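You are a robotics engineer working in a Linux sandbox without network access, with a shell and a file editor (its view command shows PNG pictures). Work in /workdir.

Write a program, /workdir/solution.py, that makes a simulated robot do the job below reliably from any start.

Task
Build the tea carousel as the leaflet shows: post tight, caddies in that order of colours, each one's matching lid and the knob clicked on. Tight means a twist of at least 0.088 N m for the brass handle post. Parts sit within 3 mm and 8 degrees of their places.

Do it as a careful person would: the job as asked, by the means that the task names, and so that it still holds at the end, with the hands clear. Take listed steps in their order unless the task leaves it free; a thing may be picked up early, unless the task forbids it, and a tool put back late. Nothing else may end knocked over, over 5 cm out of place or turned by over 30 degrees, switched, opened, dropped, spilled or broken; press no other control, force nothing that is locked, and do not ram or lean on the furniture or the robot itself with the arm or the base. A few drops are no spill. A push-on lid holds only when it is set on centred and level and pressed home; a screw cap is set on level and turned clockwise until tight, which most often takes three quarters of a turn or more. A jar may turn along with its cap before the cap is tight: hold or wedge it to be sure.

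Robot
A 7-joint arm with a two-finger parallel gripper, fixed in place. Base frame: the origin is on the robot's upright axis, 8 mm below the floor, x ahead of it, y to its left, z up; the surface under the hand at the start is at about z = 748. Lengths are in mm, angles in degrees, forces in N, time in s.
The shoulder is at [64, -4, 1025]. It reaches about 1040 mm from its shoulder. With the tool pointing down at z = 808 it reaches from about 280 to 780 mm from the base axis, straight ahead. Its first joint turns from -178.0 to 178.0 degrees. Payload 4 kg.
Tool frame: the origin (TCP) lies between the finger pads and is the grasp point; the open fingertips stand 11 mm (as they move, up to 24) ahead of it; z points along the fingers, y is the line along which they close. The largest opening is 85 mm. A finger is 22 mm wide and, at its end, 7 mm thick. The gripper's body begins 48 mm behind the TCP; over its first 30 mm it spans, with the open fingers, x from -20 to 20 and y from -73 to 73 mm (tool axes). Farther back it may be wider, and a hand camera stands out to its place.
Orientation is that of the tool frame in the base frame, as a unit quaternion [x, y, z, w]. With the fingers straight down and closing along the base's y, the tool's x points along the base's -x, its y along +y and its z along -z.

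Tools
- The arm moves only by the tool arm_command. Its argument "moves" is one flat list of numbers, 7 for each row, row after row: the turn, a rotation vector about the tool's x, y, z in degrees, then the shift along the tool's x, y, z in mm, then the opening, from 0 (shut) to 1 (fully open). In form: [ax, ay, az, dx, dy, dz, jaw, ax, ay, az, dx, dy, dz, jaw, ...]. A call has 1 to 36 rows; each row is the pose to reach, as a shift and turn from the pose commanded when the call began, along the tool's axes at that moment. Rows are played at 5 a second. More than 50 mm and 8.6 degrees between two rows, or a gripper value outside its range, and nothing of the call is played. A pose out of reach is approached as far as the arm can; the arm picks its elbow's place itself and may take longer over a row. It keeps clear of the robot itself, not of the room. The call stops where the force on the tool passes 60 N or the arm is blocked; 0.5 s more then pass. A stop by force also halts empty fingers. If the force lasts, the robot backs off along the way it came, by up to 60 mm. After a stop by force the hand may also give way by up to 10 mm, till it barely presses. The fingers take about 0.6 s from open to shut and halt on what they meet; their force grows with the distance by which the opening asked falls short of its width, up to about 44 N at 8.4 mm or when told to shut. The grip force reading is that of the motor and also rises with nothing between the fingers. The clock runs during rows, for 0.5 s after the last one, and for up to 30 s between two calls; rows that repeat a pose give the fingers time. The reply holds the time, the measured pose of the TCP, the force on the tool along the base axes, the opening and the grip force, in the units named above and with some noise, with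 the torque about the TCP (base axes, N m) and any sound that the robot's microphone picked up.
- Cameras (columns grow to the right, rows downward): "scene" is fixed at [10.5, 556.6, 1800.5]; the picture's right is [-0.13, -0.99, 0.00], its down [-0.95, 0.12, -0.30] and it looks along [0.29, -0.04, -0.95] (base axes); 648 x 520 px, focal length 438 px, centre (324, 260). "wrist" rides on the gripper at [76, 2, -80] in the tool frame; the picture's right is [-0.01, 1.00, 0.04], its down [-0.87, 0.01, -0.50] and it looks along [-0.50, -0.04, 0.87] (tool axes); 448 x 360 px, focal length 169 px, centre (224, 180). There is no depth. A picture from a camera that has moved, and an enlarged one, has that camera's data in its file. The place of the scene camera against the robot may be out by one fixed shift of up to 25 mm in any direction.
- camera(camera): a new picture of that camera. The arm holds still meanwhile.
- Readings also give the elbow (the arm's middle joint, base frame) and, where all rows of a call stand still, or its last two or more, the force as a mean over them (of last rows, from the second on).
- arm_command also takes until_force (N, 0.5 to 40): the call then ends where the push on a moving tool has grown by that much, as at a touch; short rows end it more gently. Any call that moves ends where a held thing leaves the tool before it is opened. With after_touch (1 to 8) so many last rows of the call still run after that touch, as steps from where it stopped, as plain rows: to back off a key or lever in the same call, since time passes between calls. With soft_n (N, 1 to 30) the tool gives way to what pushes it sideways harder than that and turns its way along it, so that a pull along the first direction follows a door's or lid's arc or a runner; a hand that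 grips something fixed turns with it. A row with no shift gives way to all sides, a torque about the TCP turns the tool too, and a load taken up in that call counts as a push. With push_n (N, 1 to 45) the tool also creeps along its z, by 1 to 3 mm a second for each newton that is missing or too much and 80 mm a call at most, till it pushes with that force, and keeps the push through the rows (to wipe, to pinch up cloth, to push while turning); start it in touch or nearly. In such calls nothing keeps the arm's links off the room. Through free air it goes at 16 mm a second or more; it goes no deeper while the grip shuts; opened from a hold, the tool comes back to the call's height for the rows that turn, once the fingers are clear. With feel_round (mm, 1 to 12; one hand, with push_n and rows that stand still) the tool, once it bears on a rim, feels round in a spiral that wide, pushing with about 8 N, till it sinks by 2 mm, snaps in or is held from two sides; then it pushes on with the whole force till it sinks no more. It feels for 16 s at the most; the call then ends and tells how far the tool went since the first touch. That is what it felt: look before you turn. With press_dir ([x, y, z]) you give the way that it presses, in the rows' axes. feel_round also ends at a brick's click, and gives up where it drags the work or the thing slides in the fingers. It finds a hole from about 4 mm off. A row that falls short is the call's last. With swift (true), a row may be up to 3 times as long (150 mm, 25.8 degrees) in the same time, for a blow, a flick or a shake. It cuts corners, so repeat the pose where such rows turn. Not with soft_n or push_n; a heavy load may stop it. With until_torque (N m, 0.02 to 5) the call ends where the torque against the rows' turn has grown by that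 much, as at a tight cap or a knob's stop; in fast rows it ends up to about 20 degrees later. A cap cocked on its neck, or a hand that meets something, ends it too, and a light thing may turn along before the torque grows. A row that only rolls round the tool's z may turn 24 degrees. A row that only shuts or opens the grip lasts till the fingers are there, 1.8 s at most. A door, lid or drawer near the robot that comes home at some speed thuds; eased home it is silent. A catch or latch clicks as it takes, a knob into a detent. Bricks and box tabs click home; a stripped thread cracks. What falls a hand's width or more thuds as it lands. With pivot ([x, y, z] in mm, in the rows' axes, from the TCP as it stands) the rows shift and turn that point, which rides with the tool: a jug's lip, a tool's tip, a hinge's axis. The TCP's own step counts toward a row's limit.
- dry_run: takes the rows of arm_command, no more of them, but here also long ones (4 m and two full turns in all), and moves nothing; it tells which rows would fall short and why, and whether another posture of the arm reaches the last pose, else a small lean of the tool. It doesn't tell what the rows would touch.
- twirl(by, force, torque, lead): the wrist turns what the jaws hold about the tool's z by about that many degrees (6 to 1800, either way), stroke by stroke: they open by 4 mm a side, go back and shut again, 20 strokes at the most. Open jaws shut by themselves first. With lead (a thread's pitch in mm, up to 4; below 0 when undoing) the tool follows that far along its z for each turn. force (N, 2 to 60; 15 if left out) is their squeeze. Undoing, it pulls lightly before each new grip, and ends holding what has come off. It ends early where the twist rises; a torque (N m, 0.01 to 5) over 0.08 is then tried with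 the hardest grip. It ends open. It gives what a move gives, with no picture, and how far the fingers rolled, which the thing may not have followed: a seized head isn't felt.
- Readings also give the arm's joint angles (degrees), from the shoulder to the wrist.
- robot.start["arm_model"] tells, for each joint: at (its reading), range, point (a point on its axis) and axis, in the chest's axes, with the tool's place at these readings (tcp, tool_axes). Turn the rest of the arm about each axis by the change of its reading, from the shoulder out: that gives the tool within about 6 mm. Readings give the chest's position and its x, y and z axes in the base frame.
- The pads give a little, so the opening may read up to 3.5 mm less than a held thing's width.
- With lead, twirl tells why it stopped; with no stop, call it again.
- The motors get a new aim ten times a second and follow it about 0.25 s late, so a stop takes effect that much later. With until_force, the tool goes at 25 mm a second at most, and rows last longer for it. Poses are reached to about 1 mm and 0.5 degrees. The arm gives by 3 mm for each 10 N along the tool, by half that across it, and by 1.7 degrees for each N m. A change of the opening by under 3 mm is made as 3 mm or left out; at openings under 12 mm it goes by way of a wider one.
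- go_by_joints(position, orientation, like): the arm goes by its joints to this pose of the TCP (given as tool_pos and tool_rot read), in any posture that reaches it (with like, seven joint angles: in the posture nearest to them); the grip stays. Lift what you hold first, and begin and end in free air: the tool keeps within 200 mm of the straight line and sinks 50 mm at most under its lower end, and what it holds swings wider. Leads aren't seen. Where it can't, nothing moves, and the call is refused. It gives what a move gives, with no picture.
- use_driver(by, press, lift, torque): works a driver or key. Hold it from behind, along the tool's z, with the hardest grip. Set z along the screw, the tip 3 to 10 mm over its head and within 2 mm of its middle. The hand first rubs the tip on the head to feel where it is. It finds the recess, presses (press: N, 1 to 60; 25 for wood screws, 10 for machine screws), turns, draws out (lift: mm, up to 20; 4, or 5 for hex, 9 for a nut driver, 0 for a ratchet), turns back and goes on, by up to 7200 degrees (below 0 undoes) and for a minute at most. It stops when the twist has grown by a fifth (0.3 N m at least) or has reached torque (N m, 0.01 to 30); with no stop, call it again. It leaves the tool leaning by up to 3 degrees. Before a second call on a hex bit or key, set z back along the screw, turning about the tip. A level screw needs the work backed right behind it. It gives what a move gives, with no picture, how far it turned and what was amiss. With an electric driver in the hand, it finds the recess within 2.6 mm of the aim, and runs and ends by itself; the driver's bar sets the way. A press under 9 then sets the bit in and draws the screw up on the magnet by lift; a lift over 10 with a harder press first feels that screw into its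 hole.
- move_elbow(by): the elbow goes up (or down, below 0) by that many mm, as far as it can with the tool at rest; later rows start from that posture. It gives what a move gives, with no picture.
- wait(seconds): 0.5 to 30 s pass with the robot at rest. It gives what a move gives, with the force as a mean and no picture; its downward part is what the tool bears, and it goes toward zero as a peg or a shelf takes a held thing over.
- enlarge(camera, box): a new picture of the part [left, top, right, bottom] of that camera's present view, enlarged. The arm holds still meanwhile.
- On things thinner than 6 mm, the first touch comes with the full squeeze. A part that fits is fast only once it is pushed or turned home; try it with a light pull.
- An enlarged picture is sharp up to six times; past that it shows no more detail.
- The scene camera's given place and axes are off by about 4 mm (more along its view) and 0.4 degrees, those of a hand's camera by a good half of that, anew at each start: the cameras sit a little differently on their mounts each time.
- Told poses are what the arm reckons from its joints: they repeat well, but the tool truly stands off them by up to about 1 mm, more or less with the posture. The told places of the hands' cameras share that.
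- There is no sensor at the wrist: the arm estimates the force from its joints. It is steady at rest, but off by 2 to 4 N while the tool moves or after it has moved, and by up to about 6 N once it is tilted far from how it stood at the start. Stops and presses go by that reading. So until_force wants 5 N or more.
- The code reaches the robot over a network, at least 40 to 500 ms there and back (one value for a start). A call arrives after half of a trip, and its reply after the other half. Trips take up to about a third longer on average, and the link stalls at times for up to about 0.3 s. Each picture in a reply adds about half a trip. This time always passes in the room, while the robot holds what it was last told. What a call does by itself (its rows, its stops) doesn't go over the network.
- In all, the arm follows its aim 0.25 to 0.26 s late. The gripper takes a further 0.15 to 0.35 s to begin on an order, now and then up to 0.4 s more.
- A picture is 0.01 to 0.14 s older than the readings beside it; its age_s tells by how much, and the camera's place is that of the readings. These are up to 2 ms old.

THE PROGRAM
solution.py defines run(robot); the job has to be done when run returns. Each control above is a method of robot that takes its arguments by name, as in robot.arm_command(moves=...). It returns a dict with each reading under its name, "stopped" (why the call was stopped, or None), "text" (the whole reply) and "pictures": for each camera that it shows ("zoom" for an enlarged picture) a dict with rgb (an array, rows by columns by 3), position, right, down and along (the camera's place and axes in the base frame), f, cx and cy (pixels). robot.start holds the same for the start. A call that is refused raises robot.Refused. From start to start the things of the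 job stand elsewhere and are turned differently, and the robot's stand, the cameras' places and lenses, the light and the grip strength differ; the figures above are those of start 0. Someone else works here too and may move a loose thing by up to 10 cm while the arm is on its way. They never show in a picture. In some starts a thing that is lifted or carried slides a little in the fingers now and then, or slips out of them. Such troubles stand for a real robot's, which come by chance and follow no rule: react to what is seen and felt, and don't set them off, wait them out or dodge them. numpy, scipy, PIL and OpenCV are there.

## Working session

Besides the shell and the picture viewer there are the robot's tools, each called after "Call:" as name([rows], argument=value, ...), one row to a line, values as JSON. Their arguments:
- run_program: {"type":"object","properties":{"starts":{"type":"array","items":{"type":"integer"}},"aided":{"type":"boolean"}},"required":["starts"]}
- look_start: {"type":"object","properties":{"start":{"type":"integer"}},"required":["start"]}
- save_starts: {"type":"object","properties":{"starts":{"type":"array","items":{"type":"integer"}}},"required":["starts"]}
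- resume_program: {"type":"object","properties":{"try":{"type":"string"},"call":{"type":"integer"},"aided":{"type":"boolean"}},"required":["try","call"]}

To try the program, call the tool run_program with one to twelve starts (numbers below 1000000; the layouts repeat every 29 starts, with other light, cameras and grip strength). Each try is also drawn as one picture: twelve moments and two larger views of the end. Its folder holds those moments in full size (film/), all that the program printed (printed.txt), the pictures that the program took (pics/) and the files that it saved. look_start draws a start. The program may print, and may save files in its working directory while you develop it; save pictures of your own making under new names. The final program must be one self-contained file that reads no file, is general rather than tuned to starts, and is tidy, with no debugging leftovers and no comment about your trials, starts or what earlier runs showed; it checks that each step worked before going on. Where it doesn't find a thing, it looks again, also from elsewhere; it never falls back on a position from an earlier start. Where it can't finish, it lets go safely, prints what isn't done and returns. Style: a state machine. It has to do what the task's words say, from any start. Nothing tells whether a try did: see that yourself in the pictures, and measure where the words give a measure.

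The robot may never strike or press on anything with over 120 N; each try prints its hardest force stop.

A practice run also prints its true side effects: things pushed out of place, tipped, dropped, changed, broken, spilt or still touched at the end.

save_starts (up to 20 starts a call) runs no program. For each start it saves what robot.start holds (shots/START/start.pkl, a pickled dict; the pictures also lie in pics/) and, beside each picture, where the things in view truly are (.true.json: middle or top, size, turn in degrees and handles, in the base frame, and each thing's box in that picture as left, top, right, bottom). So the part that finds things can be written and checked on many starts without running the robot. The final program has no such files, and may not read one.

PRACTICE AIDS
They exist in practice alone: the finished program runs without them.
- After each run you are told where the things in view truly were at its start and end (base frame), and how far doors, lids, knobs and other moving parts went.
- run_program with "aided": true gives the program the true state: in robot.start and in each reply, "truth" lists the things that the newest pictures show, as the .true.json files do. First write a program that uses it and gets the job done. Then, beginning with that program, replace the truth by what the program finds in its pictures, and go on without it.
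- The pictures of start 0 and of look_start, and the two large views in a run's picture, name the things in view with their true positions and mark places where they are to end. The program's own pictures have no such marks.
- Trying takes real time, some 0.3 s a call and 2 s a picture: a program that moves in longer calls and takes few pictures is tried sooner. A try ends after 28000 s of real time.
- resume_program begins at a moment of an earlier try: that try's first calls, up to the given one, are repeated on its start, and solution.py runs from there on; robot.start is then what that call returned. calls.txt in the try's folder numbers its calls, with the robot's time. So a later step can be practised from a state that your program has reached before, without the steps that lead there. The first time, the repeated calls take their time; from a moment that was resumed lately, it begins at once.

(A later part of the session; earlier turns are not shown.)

Call:
run_program(starts=[28,79,383,386,358,361,57,108], aided=true)

```text
start 28: the program ran to its end; ended at 1447 s after 702 calls; force stops 0; side effects: none; picture: runs/054_start28/film.png
truly, at the start (base frame, mm): marble carousel foot middle [200.0, 526.0, 790.0], turned -58.0 degrees; steel bearing middle [-129.0, 668.0, 752.0], turned -144.0 degrees; wooden turntable middle [44.0, 709.0, 770.0], turned 82.0 degrees; green tea caddy middle [305.0, 195.0, 773.0], turned 136.0 degrees; yellow tea caddy middle [259.0, 273.0, 778.0], turned 15.0 degrees; red tea caddy middle [351.0, 588.0, 778.0], turned 130.0 degrees; blue tea caddy middle [526.0, 429.0, 778.0], turned -119.0 degrees; white tea caddy middle [375.0, 422.0, 778.0], turned -67.0 degrees; black tea caddy middle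 [399.0, 510.0, 778.0], turned 79.0 degrees; brass handle post middle [5.0, 521.0, 760.0], turned -49.0 degrees; wooden knob middle [278.0, 636.0, 764.0], turned 0.0 degrees; green caddy lid middle [254.0, 401.0, 756.0], turned -154.0 degrees; yellow caddy lid middle [540.0, 323.0, 747.0], turned -110.0 degrees; red caddy lid middle [440.0, 468.0, 756.0], turned 129.0 degrees; blue caddy lid middle [135.0, 383.0, 756.0], turned -111.0 degrees; white caddy lid middle [423.0, 183.0, 747.0], turned -17.0 degrees
truly, at the end (base frame, mm): wooden turntable middle [202.0, 531.0, 797.0], turned 132.0 degrees; green tea caddy middle [144.0, 518.0, 813.0], turned -121.0 degrees; yellow tea caddy middle [183.0, 474.0, 813.0], turned 102.0 degrees; red tea caddy middle [242.0, 487.0, 813.0], turned 67.0 degrees; blue tea caddy middle [262.0, 543.0, 813.0], turned 118.0 degrees; white tea caddy middle [221.0, 590.0, 813.0], turned 4.0 degrees; black tea caddy middle [161.0, 576.0, 813.0], turned -121.0 degrees; wooden knob middle [203.0, 531.0, 903.0], turned -10.0 degrees; green caddy lid middle [144.0, 518.0, 840.0], turned 57.0 degrees; yellow caddy lid middle [183.0, 474.0, 840.0], turned 168.0 degrees; red caddy lid middle [242.0, 487.0, 840.0], turned 94.0 degrees; blue caddy lid middle [262.0, 543.0, 840.0], turned 17.0 degrees; white caddy lid middle [221.0, 590.0, 840.0], turned -95.0 degrees; black caddy lid middle [161.0, 576.0, 840.0], turned 62.0 degrees; tea carousel board middle [198.0, 529.0, 744.0], turned -42.0 degrees; tea carousel leaflet middle [489.0, 719.0, 872.0], turned -47.0 degrees
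Colours, clockwise from above: red, yellow, green, black, white, blue
Setback in PICK (turntable): the turntable is not where it was expected
The post took a twist of 0.30 N m.
The carousel is built.

start 79: the program ran to its end; ended at 1587 s after 755 calls; force stops 0; side effects: none; picture: runs/054_start79/film.png
truly, at the start (base frame, mm): marble carousel foot middle [237.0, 556.0, 791.0], turned -40.0 degrees; steel bearing middle [-69.0, 653.0, 754.0], turned 162.0 degrees; wooden turntable middle [98.0, 734.0, 771.0], turned 38.0 degrees; green tea caddy middle [534.0, 283.0, 770.0], turned -27.0 degrees; yellow tea caddy middle [250.0, 380.0, 778.0], turned 8.0 degrees; blue tea caddy middle [334.0, 392.0, 778.0], turned -149.0 degrees; red tea caddy middle [378.0, 515.0, 778.0], turned -6.0 degrees; white tea caddy middle [209.0, 338.0, 778.0], turned -136.0 degrees; black tea caddy middle [458.0, 460.0, 778.0], turned 159.0 degrees; brass handle post middle [1.0, 556.0, 761.0], turned 81.0 degrees; wooden knob middle [101.0, 528.0, 765.0], turned 70.0 degrees; green caddy lid middle [164.0, 381.0, 757.0], turned 179.0 degrees; yellow caddy lid middle [370.0, 165.0, 753.0], turned 65.0 degrees; blue caddy lid middle [64.0, 457.0, 756.0], turned 55.0 degrees; red caddy lid middle [403.0, 247.0, 757.0], turned 97.0 degrees; white caddy lid middle [302.0, 267.0, 757.0], turned 103.0 degrees
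truly, at the end (base frame, mm): marble carousel foot middle [235.0, 561.0, 791.0], turned 164.0 degrees; wooden turntable middle [235.0, 561.0, 797.0], turned -162.0 degrees; green tea caddy middle [192.0, 601.0, 813.0], turned 128.0 degrees; yellow tea caddy middle [179.0, 544.0, 813.0], turned 127.0 degrees; blue tea caddy middle [222.0, 504.0, 813.0], turned -23.0 degrees; red tea caddy middle [278.0, 522.0, 813.0], turned 174.0 degrees; white tea caddy middle [292.0, 578.0, 813.0], turned -124.0 degrees; black tea caddy middle [248.0, 619.0, 813.0], turned -96.0 degrees; brass handle post middle [235.0, 561.0, 857.0], turned -77.0 degrees; wooden knob middle [235.0, 561.0, 901.0], turned -2.0 degrees; green caddy lid middle [192.0, 601.0, 839.0], turned -1.0 degrees; yellow caddy lid middle [179.0, 544.0, 839.0], turned 156.0 degrees; blue caddy lid middle [222.0, 504.0, 839.0], turned 112.0 degrees; red caddy lid middle [278.0, 522.0, 839.0], turned 95.0 degrees; white caddy lid middle [292.0, 578.0, 839.0], turned -95.0 degrees; black caddy lid middle [248.0, 619.0, 839.0], turned 103.0 degrees
Colours, clockwise from above: blue, yellow, green, black, white, red
The post took a twist of 0.41 N m.
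Setback in LIFT (green caddy): the green caddy slipped out of the fingers
The carousel is built.

start 383: the program ran to its end; ended at 1695 s after 780 calls; force stops 0; side effects: none; picture: runs/054_start383/film.png
truly, at the start (base frame, mm): marble carousel foot middle [286.0, 619.0, 784.0], turned -149.0 degrees; steel bearing middle [12.0, 737.0, 748.0], turned 105.0 degrees; wooden turntable middle [204.0, 806.0, 765.0], turned -155.0 degrees; green tea caddy middle [563.0, 272.0, 764.0], turned 33.0 degrees; yellow tea caddy middle [611.0, 478.0, 772.0], turned -80.0 degrees; red tea caddy middle [636.0, 421.0, 772.0], turned 48.0 degrees; blue tea caddy middle [508.0, 558.0, 772.0], turned 121.0 degrees; white tea caddy middle [484.0, 460.0, 772.0], turned 67.0 degrees; black tea caddy middle [436.0, 495.0, 772.0], turned 50.0 degrees; brass handle post middle [329.0, 481.0, 755.0], turned 140.0 degrees; wooden knob middle [291.0, 438.0, 759.0], turned -96.0 degrees; green caddy lid middle [379.0, 299.0, 751.0], turned 32.0 degrees; yellow caddy lid middle [466.0, 283.0, 751.0], turned -15.0 degrees; red caddy lid middle [431.0, 694.0, 751.0], turned -110.0 degrees; blue caddy lid middle [219.0, 510.0, 751.0], turned -56.0 degrees; white caddy lid middle [516.0, 364.0, 751.0], turned -28.0 degrees
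truly, at the end (base frame, mm): marble carousel foot middle [285.0, 623.0, 784.0], turned 156.0 degrees; wooden turntable middle [286.0, 623.0, 791.0], turned 38.0 degrees; green tea caddy middle [339.0, 600.0, 806.0], turned 85.0 degrees; yellow tea caddy middle [332.0, 657.0, 806.0], turned 43.0 degrees; red tea caddy middle [279.0, 680.0, 806.0], turned -128.0 degrees; blue tea caddy middle [232.0, 644.0, 806.0], turned 96.0 degrees; white tea caddy middle [240.0, 587.0, 806.0], turned 118.0 degrees; black tea caddy middle [293.0, 566.0, 806.0], turned 161.0 degrees; brass handle post middle [285.0, 623.0, 850.0], turned 139.0 degrees; wooden knob middle [285.0, 623.0, 892.0], turned -18.0 degrees; green caddy lid middle [339.0, 600.0, 832.0], turned 133.0 degrees; yellow caddy lid middle [332.0, 657.0, 832.0], turned -49.0 degrees; red caddy lid middle [279.0, 680.0, 832.0], turned -71.0 degrees; blue caddy lid middle [232.0, 644.0, 832.0], turned 30.0 degrees; white caddy lid middle [240.0, 587.0, 832.0], turned 133.0 degrees; black caddy lid middle [293.0, 566.0, 832.0], turned -11.0 degrees
Colours, clockwise from above: red, yellow, green, black, white, blue
The post took a twist of 0.26 N m.
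The carousel is built.

start 386: the program ran to its end; ended at 1779 s after 745 calls; force stops 0; side effects: none; picture: runs/054_start386/film.png
truly, at the start (base frame, mm): marble carousel foot middle [264.0, 577.0, 787.0], turned -120.0 degrees; steel bearing middle [-19.0, 743.0, 750.0], turned 94.0 degrees; wooden turntable middle [165.0, 810.0, 767.0], turned 91.0 degrees; red tea caddy middle [440.0, 243.0, 766.0], turned 54.0 degrees; yellow tea caddy middle [388.0, 508.0, 774.0], turned -169.0 degrees; green tea caddy middle [474.0, 618.0, 770.0], turned -39.0 degrees; blue tea caddy middle [623.0, 411.0, 766.0], turned 43.0 degrees; white tea caddy middle [280.0, 469.0, 774.0], turned -67.0 degrees; black tea caddy middle [376.0, 685.0, 774.0], turned 75.0 degrees; brass handle post middle [94.0, 638.0, 757.0], turned 134.0 degrees; wooden knob middle [100.0, 571.0, 761.0], turned 104.0 degrees; red caddy lid middle [371.0, 275.0, 753.0], turned 171.0 degrees; yellow caddy lid middle [354.0, 436.0, 753.0], turned 122.0 degrees; green caddy lid middle [406.0, 344.0, 753.0], turned -64.0 degrees; blue caddy lid middle [229.0, 434.0, 753.0], turned -44.0 degrees; white caddy lid middle [152.0, 532.0, 753.0], turned -95.0 degrees
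truly, at the end (base frame, mm): wooden turntable middle [264.0, 578.0, 794.0], turned 23.0 degrees; red tea caddy middle [311.0, 542.0, 809.0], turned 58.0 degrees; yellow tea caddy middle [320.0, 601.0, 809.0], turned 58.0 degrees; green tea caddy middle [273.0, 637.0, 809.0], turned 179.0 degrees; blue tea caddy middle [217.0, 614.0, 809.0], turned -103.0 degrees; white tea caddy middle [210.0, 556.0, 809.0], turned -91.0 degrees; black tea caddy middle [256.0, 519.0, 809.0], turned 125.0 degrees; brass handle post middle [264.0, 579.0, 854.0], turned 18.0 degrees; wooden knob middle [264.0, 579.0, 897.0], turned -90.0 degrees; red caddy lid middle [311.0, 542.0, 835.0], turned -1.0 degrees; yellow caddy lid middle [320.0, 601.0, 835.0], turned 179.0 degrees; green caddy lid middle [273.0, 637.0, 835.0], turned 19.0 degrees; blue caddy lid middle [217.0, 614.0, 835.0], turned -20.0 degrees; white caddy lid middle [210.0, 556.0, 835.0], turned -131.0 degrees; black caddy lid middle [256.0, 519.0, 835.0], turned 169.0 degrees; tea carousel board middle [251.0, 607.0, 742.0], turned -47.0 degrees
Colours, clockwise from above: green, yellow, red, black, white, blue
The post took a twist of 0.27 N m.
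The carousel is built.

start 358: the program ran to its end; ended at 1842 s after 814 calls; force stops 0; side effects: none; picture: runs/054_start358/film.png
truly, at the start (base frame, mm): marble carousel foot middle [315.0, 593.0, 797.0], turned -50.0 degrees; steel bearing middle [6.0, 703.0, 761.0], turned 31.0 degrees; wooden turntable middle [182.0, 746.0, 777.0], turned 8.0 degrees; blue tea caddy middle [361.0, 348.0, 785.0], turned 30.0 degrees; yellow tea caddy middle [372.0, 745.0, 781.0], turned 50.0 degrees; red tea caddy middle [428.0, 512.0, 785.0], turned 26.0 degrees; green tea caddy middle [597.0, 318.0, 776.0], turned -45.0 degrees; white tea caddy middle [577.0, 385.0, 785.0], turned -132.0 degrees; black tea caddy middle [461.0, 586.0, 785.0], turned 39.0 degrees; brass handle post middle [43.0, 638.0, 767.0], turned -47.0 degrees; wooden knob middle [243.0, 457.0, 771.0], turned 91.0 degrees; blue caddy lid middle [449.0, 209.0, 760.0], turned 140.0 degrees; yellow caddy lid middle [352.0, 452.0, 764.0], turned -78.0 degrees; red caddy lid middle [523.0, 567.0, 762.0], turned -39.0 degrees; green caddy lid middle [176.0, 526.0, 764.0], turned 99.0 degrees; white caddy lid middle [684.0, 385.0, 755.0], turned 76.0 degrees
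truly, at the end (base frame, mm): wooden turntable middle [317.0, 593.0, 804.0], turned -152.0 degrees; blue tea caddy middle [367.0, 562.0, 819.0], turned -64.0 degrees; yellow tea caddy middle [369.0, 620.0, 819.0], turned -59.0 degrees; red tea caddy middle [320.0, 651.0, 819.0], turned 153.0 degrees; green tea caddy middle [267.0, 624.0, 819.0], turned 65.0 degrees; white tea caddy middle [266.0, 566.0, 819.0], turned -59.0 degrees; black tea caddy middle [315.0, 534.0, 819.0], turned 94.0 degrees; brass handle post middle [316.0, 593.0, 863.0], turned 91.0 degrees; wooden knob middle [316.0, 593.0, 906.0], turned 2.0 degrees; blue caddy lid middle [367.0, 562.0, 845.0], turned -38.0 degrees; yellow caddy lid middle [369.0, 620.0, 845.0], turned -18.0 degrees; red caddy lid middle [320.0, 651.0, 845.0], turned -160.0 degrees; green caddy lid middle [267.0, 624.0, 845.0], turned -169.0 degrees; white caddy lid middle [266.0, 566.0, 845.0], turned -105.0 degrees; black caddy lid middle [315.0, 534.0, 845.0], turned 18.0 degrees; tea carousel board middle [309.0, 567.0, 752.0], turned -47.0 degrees
Colours, clockwise from above: red, yellow, blue, black, white, green
Setback in PUT_ASIDE (post): there is no place for the post as it sits in the fingers
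The post took a twist of 0.28 N m.
The carousel is built.

start 361: the program ran to its end; ended at 1546 s after 764 calls; force stops 0; side effects: none; picture: runs/054_start361/film.png
truly, at the start (base frame, mm): marble carousel foot middle [616.0, 275.0, 784.0], turned -67.0 degrees; steel bearing middle [406.0, 565.0, 747.0], turned -54.0 degrees; wooden turntable middle [575.0, 474.0, 764.0], turned -92.0 degrees; green tea caddy middle [686.0, -119.0, 763.0], turned -108.0 degrees; yellow tea caddy middle [514.0, -127.0, 763.0], turned 55.0 degrees; red tea caddy middle [683.0, 80.0, 772.0], turned -160.0 degrees; blue tea caddy middle [720.0, -4.0, 767.0], turned -4.0 degrees; white tea caddy middle [577.0, 127.0, 772.0], turned -79.0 degrees; black tea caddy middle [438.0, 247.0, 772.0], turned 103.0 degrees; brass handle post middle [406.0, 474.0, 755.0], turned -4.0 degrees; wooden knob middle [388.0, 382.0, 758.0], turned 144.0 degrees; green caddy lid middle [495.0, -28.0, 751.0], turned 101.0 degrees; yellow caddy lid middle [420.0, -121.0, 743.0], turned -111.0 degrees; red caddy lid middle [402.0, 70.0, 751.0], turned 58.0 degrees; blue caddy lid middle [486.0, 116.0, 751.0], turned -40.0 degrees; white caddy lid middle [585.0, 70.0, 751.0], turned 32.0 degrees
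truly, at the end (base frame, mm): wooden turntable middle [620.0, 278.0, 790.0], turned 161.0 degrees; green tea caddy middle [631.0, 220.0, 805.0], turned 78.0 degrees; yellow tea caddy middle [674.0, 258.0, 805.0], turned -75.0 degrees; red tea caddy middle [664.0, 315.0, 805.0], turned 118.0 degrees; blue tea caddy middle [607.0, 335.0, 805.0], turned -86.0 degrees; white tea caddy middle [565.0, 296.0, 805.0], turned -71.0 degrees; black tea caddy middle [576.0, 239.0, 805.0], turned 168.0 degrees; brass handle post middle [619.0, 278.0, 849.0], turned 40.0 degrees; wooden knob middle [619.0, 278.0, 892.0], turned -76.0 degrees; green caddy lid middle [631.0, 220.0, 831.0], turned 9.0 degrees; yellow caddy lid middle [674.0, 258.0, 831.0], turned 157.0 degrees; red caddy lid middle [664.0, 315.0, 831.0], turned 25.0 degrees; blue caddy lid middle [607.0, 335.0, 831.0], turned 154.0 degrees; white caddy lid middle [565.0, 296.0, 831.0], turned 179.0 degrees; black caddy lid middle [576.0, 239.0, 831.0], turned 127.0 degrees; tea carousel board middle [541.0, 262.0, 739.0], turned -89.0 degrees
Colours, clockwise from above: red, yellow, green, black, white, blue
The post took a twist of 0.40 N m.
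The carousel is built.

start 57: the program ran to its end; ended at 2929 s after 1117 calls; force stops 0; side effects: none; picture: runs/054_start57/film.png
truly, at the start (base frame, mm): marble carousel foot middle [513.0, 231.0, 790.0], turned -103.0 degrees; steel bearing middle [381.0, 564.0, 752.0], turned 171.0 degrees; wooden turntable middle [532.0, 471.0, 770.0], turned 37.0 degrees; green tea caddy middle [352.0, -77.0, 773.0], turned 91.0 degrees; yellow tea caddy middle [377.0, 10.0, 778.0], turned -30.0 degrees; red tea caddy middle [664.0, 168.0, 778.0], turned 85.0 degrees; blue tea caddy middle [675.0, -68.0, 778.0], turned -164.0 degrees; white tea caddy middle [563.0, 34.0, 778.0], turned -112.0 degrees; black tea caddy middle [643.0, 79.0, 778.0], turned 34.0 degrees; brass handle post middle [364.0, 379.0, 760.0], turned -27.0 degrees; wooden knob middle [646.0, 253.0, 764.0], turned -45.0 degrees; green caddy lid middle [463.0, 104.0, 756.0], turned 161.0 degrees; yellow caddy lid middle [610.0, -153.0, 747.0], turned -155.0 degrees; red caddy lid middle [641.0, 20.0, 756.0], turned 84.0 degrees; blue caddy lid middle [366.0, 176.0, 756.0], turned -156.0 degrees; white caddy lid middle [429.0, -169.0, 747.0], turned -62.0 degrees
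truly, at the end (base frame, mm): marble carousel foot middle [513.0, 231.0, 790.0], turned -103.0 degrees; steel bearing middle [381.0, 564.0, 752.0], turned 171.0 degrees; wooden turntable middle [532.0, 471.0, 770.0], turned 37.0 degrees; green tea caddy middle [352.0, -77.0, 773.0], turned 91.0 degrees; yellow tea caddy middle [377.0, 10.0, 778.0], turned -30.0 degrees; red tea caddy middle [664.0, 168.0, 778.0], turned 85.0 degrees; blue tea caddy middle [675.0, -68.0, 778.0], turned -164.0 degrees; white tea caddy middle [563.0, 34.0, 778.0], turned -112.0 degrees; black tea caddy middle [643.0, 79.0, 778.0], turned 34.0 degrees; brass handle post middle [364.0, 379.0, 760.0], turned -27.0 degrees; wooden knob middle [646.0, 253.0, 764.0], turned -45.0 degrees; green caddy lid middle [463.0, 104.0, 756.0], turned 161.0 degrees; yellow caddy lid middle [610.0, -153.0, 747.0], turned -155.0 degrees; red caddy lid middle [641.0, 20.0, 756.0], turned 84.0 degrees; black caddy lid middle [386.0, 121.0, 756.0], turned 48.0 degrees; tea carousel board middle [513.0, 233.0, 744.0], turned -87.0 degrees
Colours, clockwise from above: red, yellow, green, black, white, blue
Setback in PICK (bearing): the arm fell short of its aim
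Setback in PICK (bearing): the arm fell short of its aim
Setback in PICK (bearing): the arm fell short of its aim
Setback in PICK (bearing): the arm fell short of its aim
Setback in PICK (bearing): the arm fell short of its aim
Setback in PICK (bearing): the arm fell short of its aim
Setback in PICK (bearing): the arm fell short of its aim
Setback in PICK (bearing): the arm fell short of its aim
Setback in PICK (bearing): the arm fell short of its aim
Setback in PICK (bearing): the arm fell short of its aim
Not done: bearing, turntable, post, knob, red caddy, yellow caddy, green caddy, black caddy, white caddy, blue caddy, red lid, yellow lid, green lid, black lid, white lid, blue lid

start 108: the program ran to its end; ended at 1643 s after 709 calls; force stops 0; side effects: none; picture: runs/054_start108/film.png
truly, at the start (base frame, mm): marble carousel foot middle [237.0, 556.0, 791.0], turned -40.0 degrees; steel bearing middle [-69.0, 653.0, 754.0], turned 162.0 degrees; wooden turntable middle [98.0, 734.0, 771.0], turned 38.0 degrees; green tea caddy middle [534.0, 283.0, 770.0], turned -27.0 degrees; yellow tea caddy middle [250.0, 380.0, 778.0], turned 8.0 degrees; blue tea caddy middle [334.0, 392.0, 778.0], turned -149.0 degrees; red tea caddy middle [378.0, 515.0, 778.0], turned -6.0 degrees; white tea caddy middle [209.0, 338.0, 778.0], turned -136.0 degrees; black tea caddy middle [458.0, 460.0, 778.0], turned 159.0 degrees; brass handle post middle [1.0, 556.0, 761.0], turned 81.0 degrees; wooden knob middle [101.0, 528.0, 765.0], turned 70.0 degrees; green caddy lid middle [164.0, 381.0, 757.0], turned 179.0 degrees; yellow caddy lid middle [370.0, 164.0, 753.0], turned 65.0 degrees; blue caddy lid middle [64.0, 457.0, 756.0], turned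 55.0 degrees; red caddy lid middle [403.0, 247.0, 757.0], turned 97.0 degrees; white caddy lid middle [302.0, 267.0, 757.0], turned 103.0 degrees
truly, at the end (base frame, mm): wooden turntable middle [235.0, 557.0, 797.0], turned 134.0 degrees; green tea caddy middle [195.0, 600.0, 813.0], turned -29.0 degrees; yellow tea caddy middle [178.0, 544.0, 813.0], turned 124.0 degrees; blue tea caddy middle [218.0, 501.0, 813.0], turned -33.0 degrees; red tea caddy middle [276.0, 514.0, 813.0], turned -9.0 degrees; white tea caddy middle [293.0, 571.0, 813.0], turned -65.0 degrees; black tea caddy middle [253.0, 614.0, 813.0], turned -131.0 degrees; brass handle post middle [236.0, 557.0, 857.0], turned 174.0 degrees; wooden knob middle [236.0, 557.0, 901.0], turned 153.0 degrees; green caddy lid middle [195.0, 600.0, 839.0], turned 129.0 degrees; yellow caddy lid middle [178.0, 544.0, 839.0], turned 165.0 degrees; blue caddy lid middle [218.0, 501.0, 839.0], turned -98.0 degrees; red caddy lid middle [276.0, 514.0, 839.0], turned -71.0 degrees; white caddy lid middle [293.0, 571.0, 839.0], turned -127.0 degrees; black caddy lid middle [253.0, 614.0, 839.0], turned 130.0 degrees; tea carousel board middle [229.0, 528.0, 746.0], turned -44.0 degrees
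Colours, clockwise from above: blue, yellow, green, black, white, red
The post took a twist of 0.60 N m.
The carousel is built.
```

```bash
cd /workdir; n=$(grep -n -m1 "STATE PICK" runs/054_start57/log.txt | cut -d: -f1); sed -n "$((n-6)),$((n+25))p" runs/054_start57/log.txt | cut -c1-330; grep -B3 "SETBACK" runs/054_start57/log.txt | grep -v '^--' | sed -e 's/F \[.* w / w /' | cut -c1-260 | tail -36
```

```text
232 enlarge {'camera': 'wrist', 'box': [76.77, 183.48, 185.75, 271.05]}
233 arm_c {'moves': 12} t 590.3 p [349.2, 177.7, 993.6] F [0.4, 0.4, -0.4] M [-0.08, -0.02, 0.12] w 85.3 0.0 q [168, -72, 50, 114, 60, 117, 175] ['out of reach, approached as far as the arm can: row 2 (row 2: joint 6, 7 at its end (1 is at the shoulder); short by 9.0 mm and 1.0 degrees)']
234 enlarge {'camera': 'wrist', 'box': [122.46, 223.08, 214.06, 296.68]}
235 arm_c {'moves': 15} t 594.2 p [343.7, 230.7, 995.3] F [1.3, -1.1, -0.9] M [0.2, 0.2, 0.07] w 85.3 0.1 q [176, -72, 53, 110, 63, 116, 175] ['out of reach, approached as far as the arm can: row 3 (row 3: joint 1, 6, 7 at its end (1 is at the shoulder); short by 6.0 mm and 0.0 degrees)']
236 enlarge {'camera': 'wrist', 'box': [159.19, 238.21, 246.71, 308.54]}
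# STATE CHOOSE bearing n 236 t 594.2 real 1019
# STATE PICK bearing n 236 t 594.2 real 1019
# plan 3.6 ((np.float64(0.0), 1), 1, 63)
237 arm_c {'moves': 29} t 599.4 p [343.3, 230.3, 995.3] F [1.5, -1.4, -0.7] M [0.27, 0.2, 0.09] w 63.2 0.1 q [175, -72, 52, 110, 63, 116, 175] ['out of reach, approached as far as the arm can: row 2 (row 2: joint 1, 6, 7 at its end (1 is at the shoulder); short by 6.0 mm and 3.0 degrees)']
# SETBACK PICK bearing the arm fell short of its aim
# STATE RECOVER bearing n 237 t 599.4 real 1022
238 arm_c {'moves': 4} t 600.8 p [343.2, 230.3, 995.3] F [1.48, -1.5, -0.7] M [0.28, 0.24, 0.09] w 63.2 0.1 q [175, -72, 52, 110, 63, 116, 175] 
239 arm_c {'moves': 3} t 602.4 p [343.3, 230.3, 995.2] F [1.87, -1.5, -0.98] M [0.27, 0.25, 0.08] w 69.3 0.1 q [175, -72, 52, 110, 63, 116, 176] 
240 arm_c {'moves': 6} t 603.8 p [339.1, 228.6, 1022.3] F [1.1, -0.6, -0.5] M [0.09, 0.16, -0.04] w 69.3 0.0 q [175, -69, 51, 108, 61, 117, 176] ['out of reach, approached as far as the arm can: row 4 (row 4: joint 1, 6, 7 at its end (1 is at the shoulder); short by 6.0 mm and 0.0 degrees)']
241 arm_c {'moves': 13} t 605.5 p [338.0, 230.8, 1020.3] F [1.9, -0.7, -1.3] M [0.18, 0.19, 0.1] w 85.3 0.2 q [175, -69, 51, 108, 61, 117, 175] ['out of reach, approached as far as the arm can: row 2 (row 2: joint 1, 6, 7 at its end (1 is at the shoulder); short by 15.0 mm and 2.0 degrees)']
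242 enlarge {'camera': 'wrist', 'box': [158.46, 210.52, 233.13, 270.52]}
# id 242 g0.78 t1 -> bearing [381.1, 559.5, 748.1] t0.5 q0.61 e126 d 1.6 | steel bearing [0.1, -4.6, -0.0] t0
243 arm_c {'moves': 9} t 607.0 p [343.1, 229.0, 1015.4] F [1.4, -0.3, 0.2] M [0.0, 0.2, 0.12] w 85.3 0.0 q [175, -70, 50, 109, 62, 118, 175] ['out of reach, approached as far as the arm can: row 2 (row 2: joint 1, 6, 7 at its end (1 is at the shoulder); short by 10.0 mm and 1.0 degrees)']
244 enlarge {'camera': 'wrist', 'box': [135.17, 100.87, 221.03, 169.86]}
# follow 244 foot [510.0, 226.6, 751.9] t0.0 q0.60 e449 d [-0.2, -1.4, -0.3] spin 0.0 | marble carousel foot [-3.0, -4.4, 3.5] t0
# STATE SEARCH bearing n 244 t 607.0 real 1028
245 arm_c {'moves': 36} t 608.4 p [341.4, 228.4, 1015.2] F [1.1, 0.8, 1.1] M [-0.09, 0.19, 0.1] w 85.3 0.0 q [175, -70, 50, 109, 62, 117, 175] ['out of reach, approached as far as the arm can: row 2 (row 2: joint 1, 6, 7 at its end (1 is at the shoulder); short by 4.0 mm and 3.0 degrees)']
246 camera {'camera': 'scene'}
247 enlarge {'camera': 'scene', 'box': [0.0, 0.0, 216.0, 173.33]}
248 enlarge {'camera': 'scene', 'box': [216.0, 0.0, 432.0, 173.33]}
249 enlarge {'camera': 'scene', 'box': [432.0, 0.0, 648.0, 173.33]}
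250 enlarge {'camera': 'scene', 'box': [0.0, 173.33, 216.0, 346.67]}
251 enlarge {'camera': 'scene', 'box': [216.0, 173.33, 432.0, 346.67]}
252 enlarge {'camera': 'scene', 'box': [432.0, 173.33, 648.0, 346.67]}
253 enlarge {'camera': 'scene', 'box': [0.0, 346.67, 216.0, 520.0]}
254 enlarge {'camera': 'scene', 'box': [216.0, 346.67, 432.0, 520.0]}
255 enlarge {'camera': 'scene', 'box': [432.0, 346.67, 648.0, 520.0]}
# STATE PICK bearing n 326 t 793.2 real 1279
# plan 3.6 ((np.float64(0.0), 1), 0, 63)
327 arm_c {'moves': 26} t 797.2 p [440.3, 175.8, 968.8]  w 63.2 0.0 q [163, -79, 52, 112, 77, 117, 175] ['out of reach, approached as far as the arm can: row 2 (row 2: joint 6, 7 at its end (1 is at the shoulder); short by 5.0 mm and 3.0 degrees)']
# SETBACK PICK bearing the arm fell short of its aim
# STATE PICK bearing n 419 t 1038.1 real 1628
# plan 3.9 ((np.float64(0.0), 1), 0, 63)
420 arm_c {'moves': 35} t 1042.3 p [416.3, 225.2, 971.0]  w 63.2 0.1 q [172, -77, 55, 108, 75, 117, 175] ['out of reach, approached as far as the arm can: row 2 (row 2: joint 6, 7 at its end (1 is at the shoulder); short by 4.0 mm and 3.0 degrees)']
# SETBACK PICK bearing the arm fell short of its aim
# plan 2.8 ((np.float64(0.0), 1), 0, 63)
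# plan 3.9 ((np.float64(0.0), 1), 0, 63)
508 arm_c {'moves': 36} t 1253.2 p [386.4, 309.0, 960.6]  w 63.2 0.1 q [175, -71, 64, 111, 77, 100, 175] ['out of reach, approached as far as the arm can: row 2 (row 2: joint 1, 7 at its end (1 is at the shoulder); short by 3.0 mm and 3.0 degrees)']
# SETBACK PICK bearing the arm fell short of its aim
# plan 3.3 ((np.float64(0.0), 1), 1, 63)
# plan 3.9 ((np.float64(0.0), 1), 0, 63)
603 arm_c {'moves': 16} t 1486.7 p [376.5, 294.3, 898.2]  w 63.2 0.0 q [175, -59, 88, 109, 66, 81, 176] ['out of reach, approached as far as the arm can: row 7 (row 7: joint 1, 7 at its end (1 is at the shoulder); short by 39.0 mm and 2.0 degrees)']
# SETBACK PICK bearing the arm fell short of its aim
# plan 3.8 ((np.float64(-15.0), 3), 15, 63)
# plan 5.0 ((np.float64(-15.0), 3), 15, 63)
711 arm_c {'moves': 12} t 1779.5 p [381.0, 329.4, 1017.5]  w 63.2 0.0 q [175, -62, 65, 103, 70, 96, 176] ['out of reach, approached as far as the arm can: row 2 (row 2: joint 1, 7 at its end (1 is at the shoulder); short by 14.0 mm and 2.0 degrees)']
# SETBACK PICK bearing the arm fell short of its aim
# plan 4.7 ((np.float64(22.5), 3), 22, 63)
# plan 6.0 ((np.float64(22.5), 3), 23, 63)
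823 arm_c {'moves': 36} t 2101.6 p [488.9, 345.2, 1020.0]  w 63.2 0.1 q [176, -70, 63, 96, 87, 99, 175] ['out of reach, approached as far as the arm can: row 3 (row 3: joint 1, 7 at its end (1 is at the shoulder); short by 11.0 mm and 10.0 degrees)']
# SETBACK PICK bearing the arm fell short of its aim
# plan 4.7 ((np.float64(-22.5), 3), 23, 63)
# plan 5.4 ((np.float64(15.0), 3), 15, 63)
922 arm_c {'moves': 12} t 2380.8 p [474.5, 370.5, 1002.0]  w 63.2 0.0 q [176, -64, 73, 96, 80, 88, 175] ['out of reach, approached as far as the arm can: row 3 (row 3: joint 1, 7 at its end (1 is at the shoulder); short by 22.0 mm and 3.0 degrees)']
# SETBACK PICK bearing the arm fell short of its aim
# plan 4.7 ((np.float64(-22.5), 3), 23, 63)
# plan 5.4 ((np.float64(15.0), 3), 15, 63)
1014 arm_c {'moves': 36} t 2625.6 p [491.4, 345.4, 1023.3]  w 63.2 0.1 q [176, -69, 64, 95, 86, 99, 176] ['out of reach, approached as far as the arm can: row 3 (row 3: joint 1, 7 at its end (1 is at the shoulder); short by 10.0 mm and 10.0 degrees)']
# SETBACK PICK bearing the arm fell short of its aim
# plan 4.7 ((np.float64(-22.5), 3), 23, 63)
# plan 6.0 ((np.float64(22.5), 3), 23, 63)
1113 arm_c {'moves': 14} t 2923.3 p [449.3, 374.6, 1022.0]  w 63.2 0.1 q [176, -60, 73, 97, 77, 87, 175] ['out of reach, approached as far as the arm can: row 2 (row 2: joint 1, 7 at its end (1 is at the shoulder); short by 9.0 mm and 2.0 degrees)']
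# SETBACK PICK bearing the arm fell short of its aim
```

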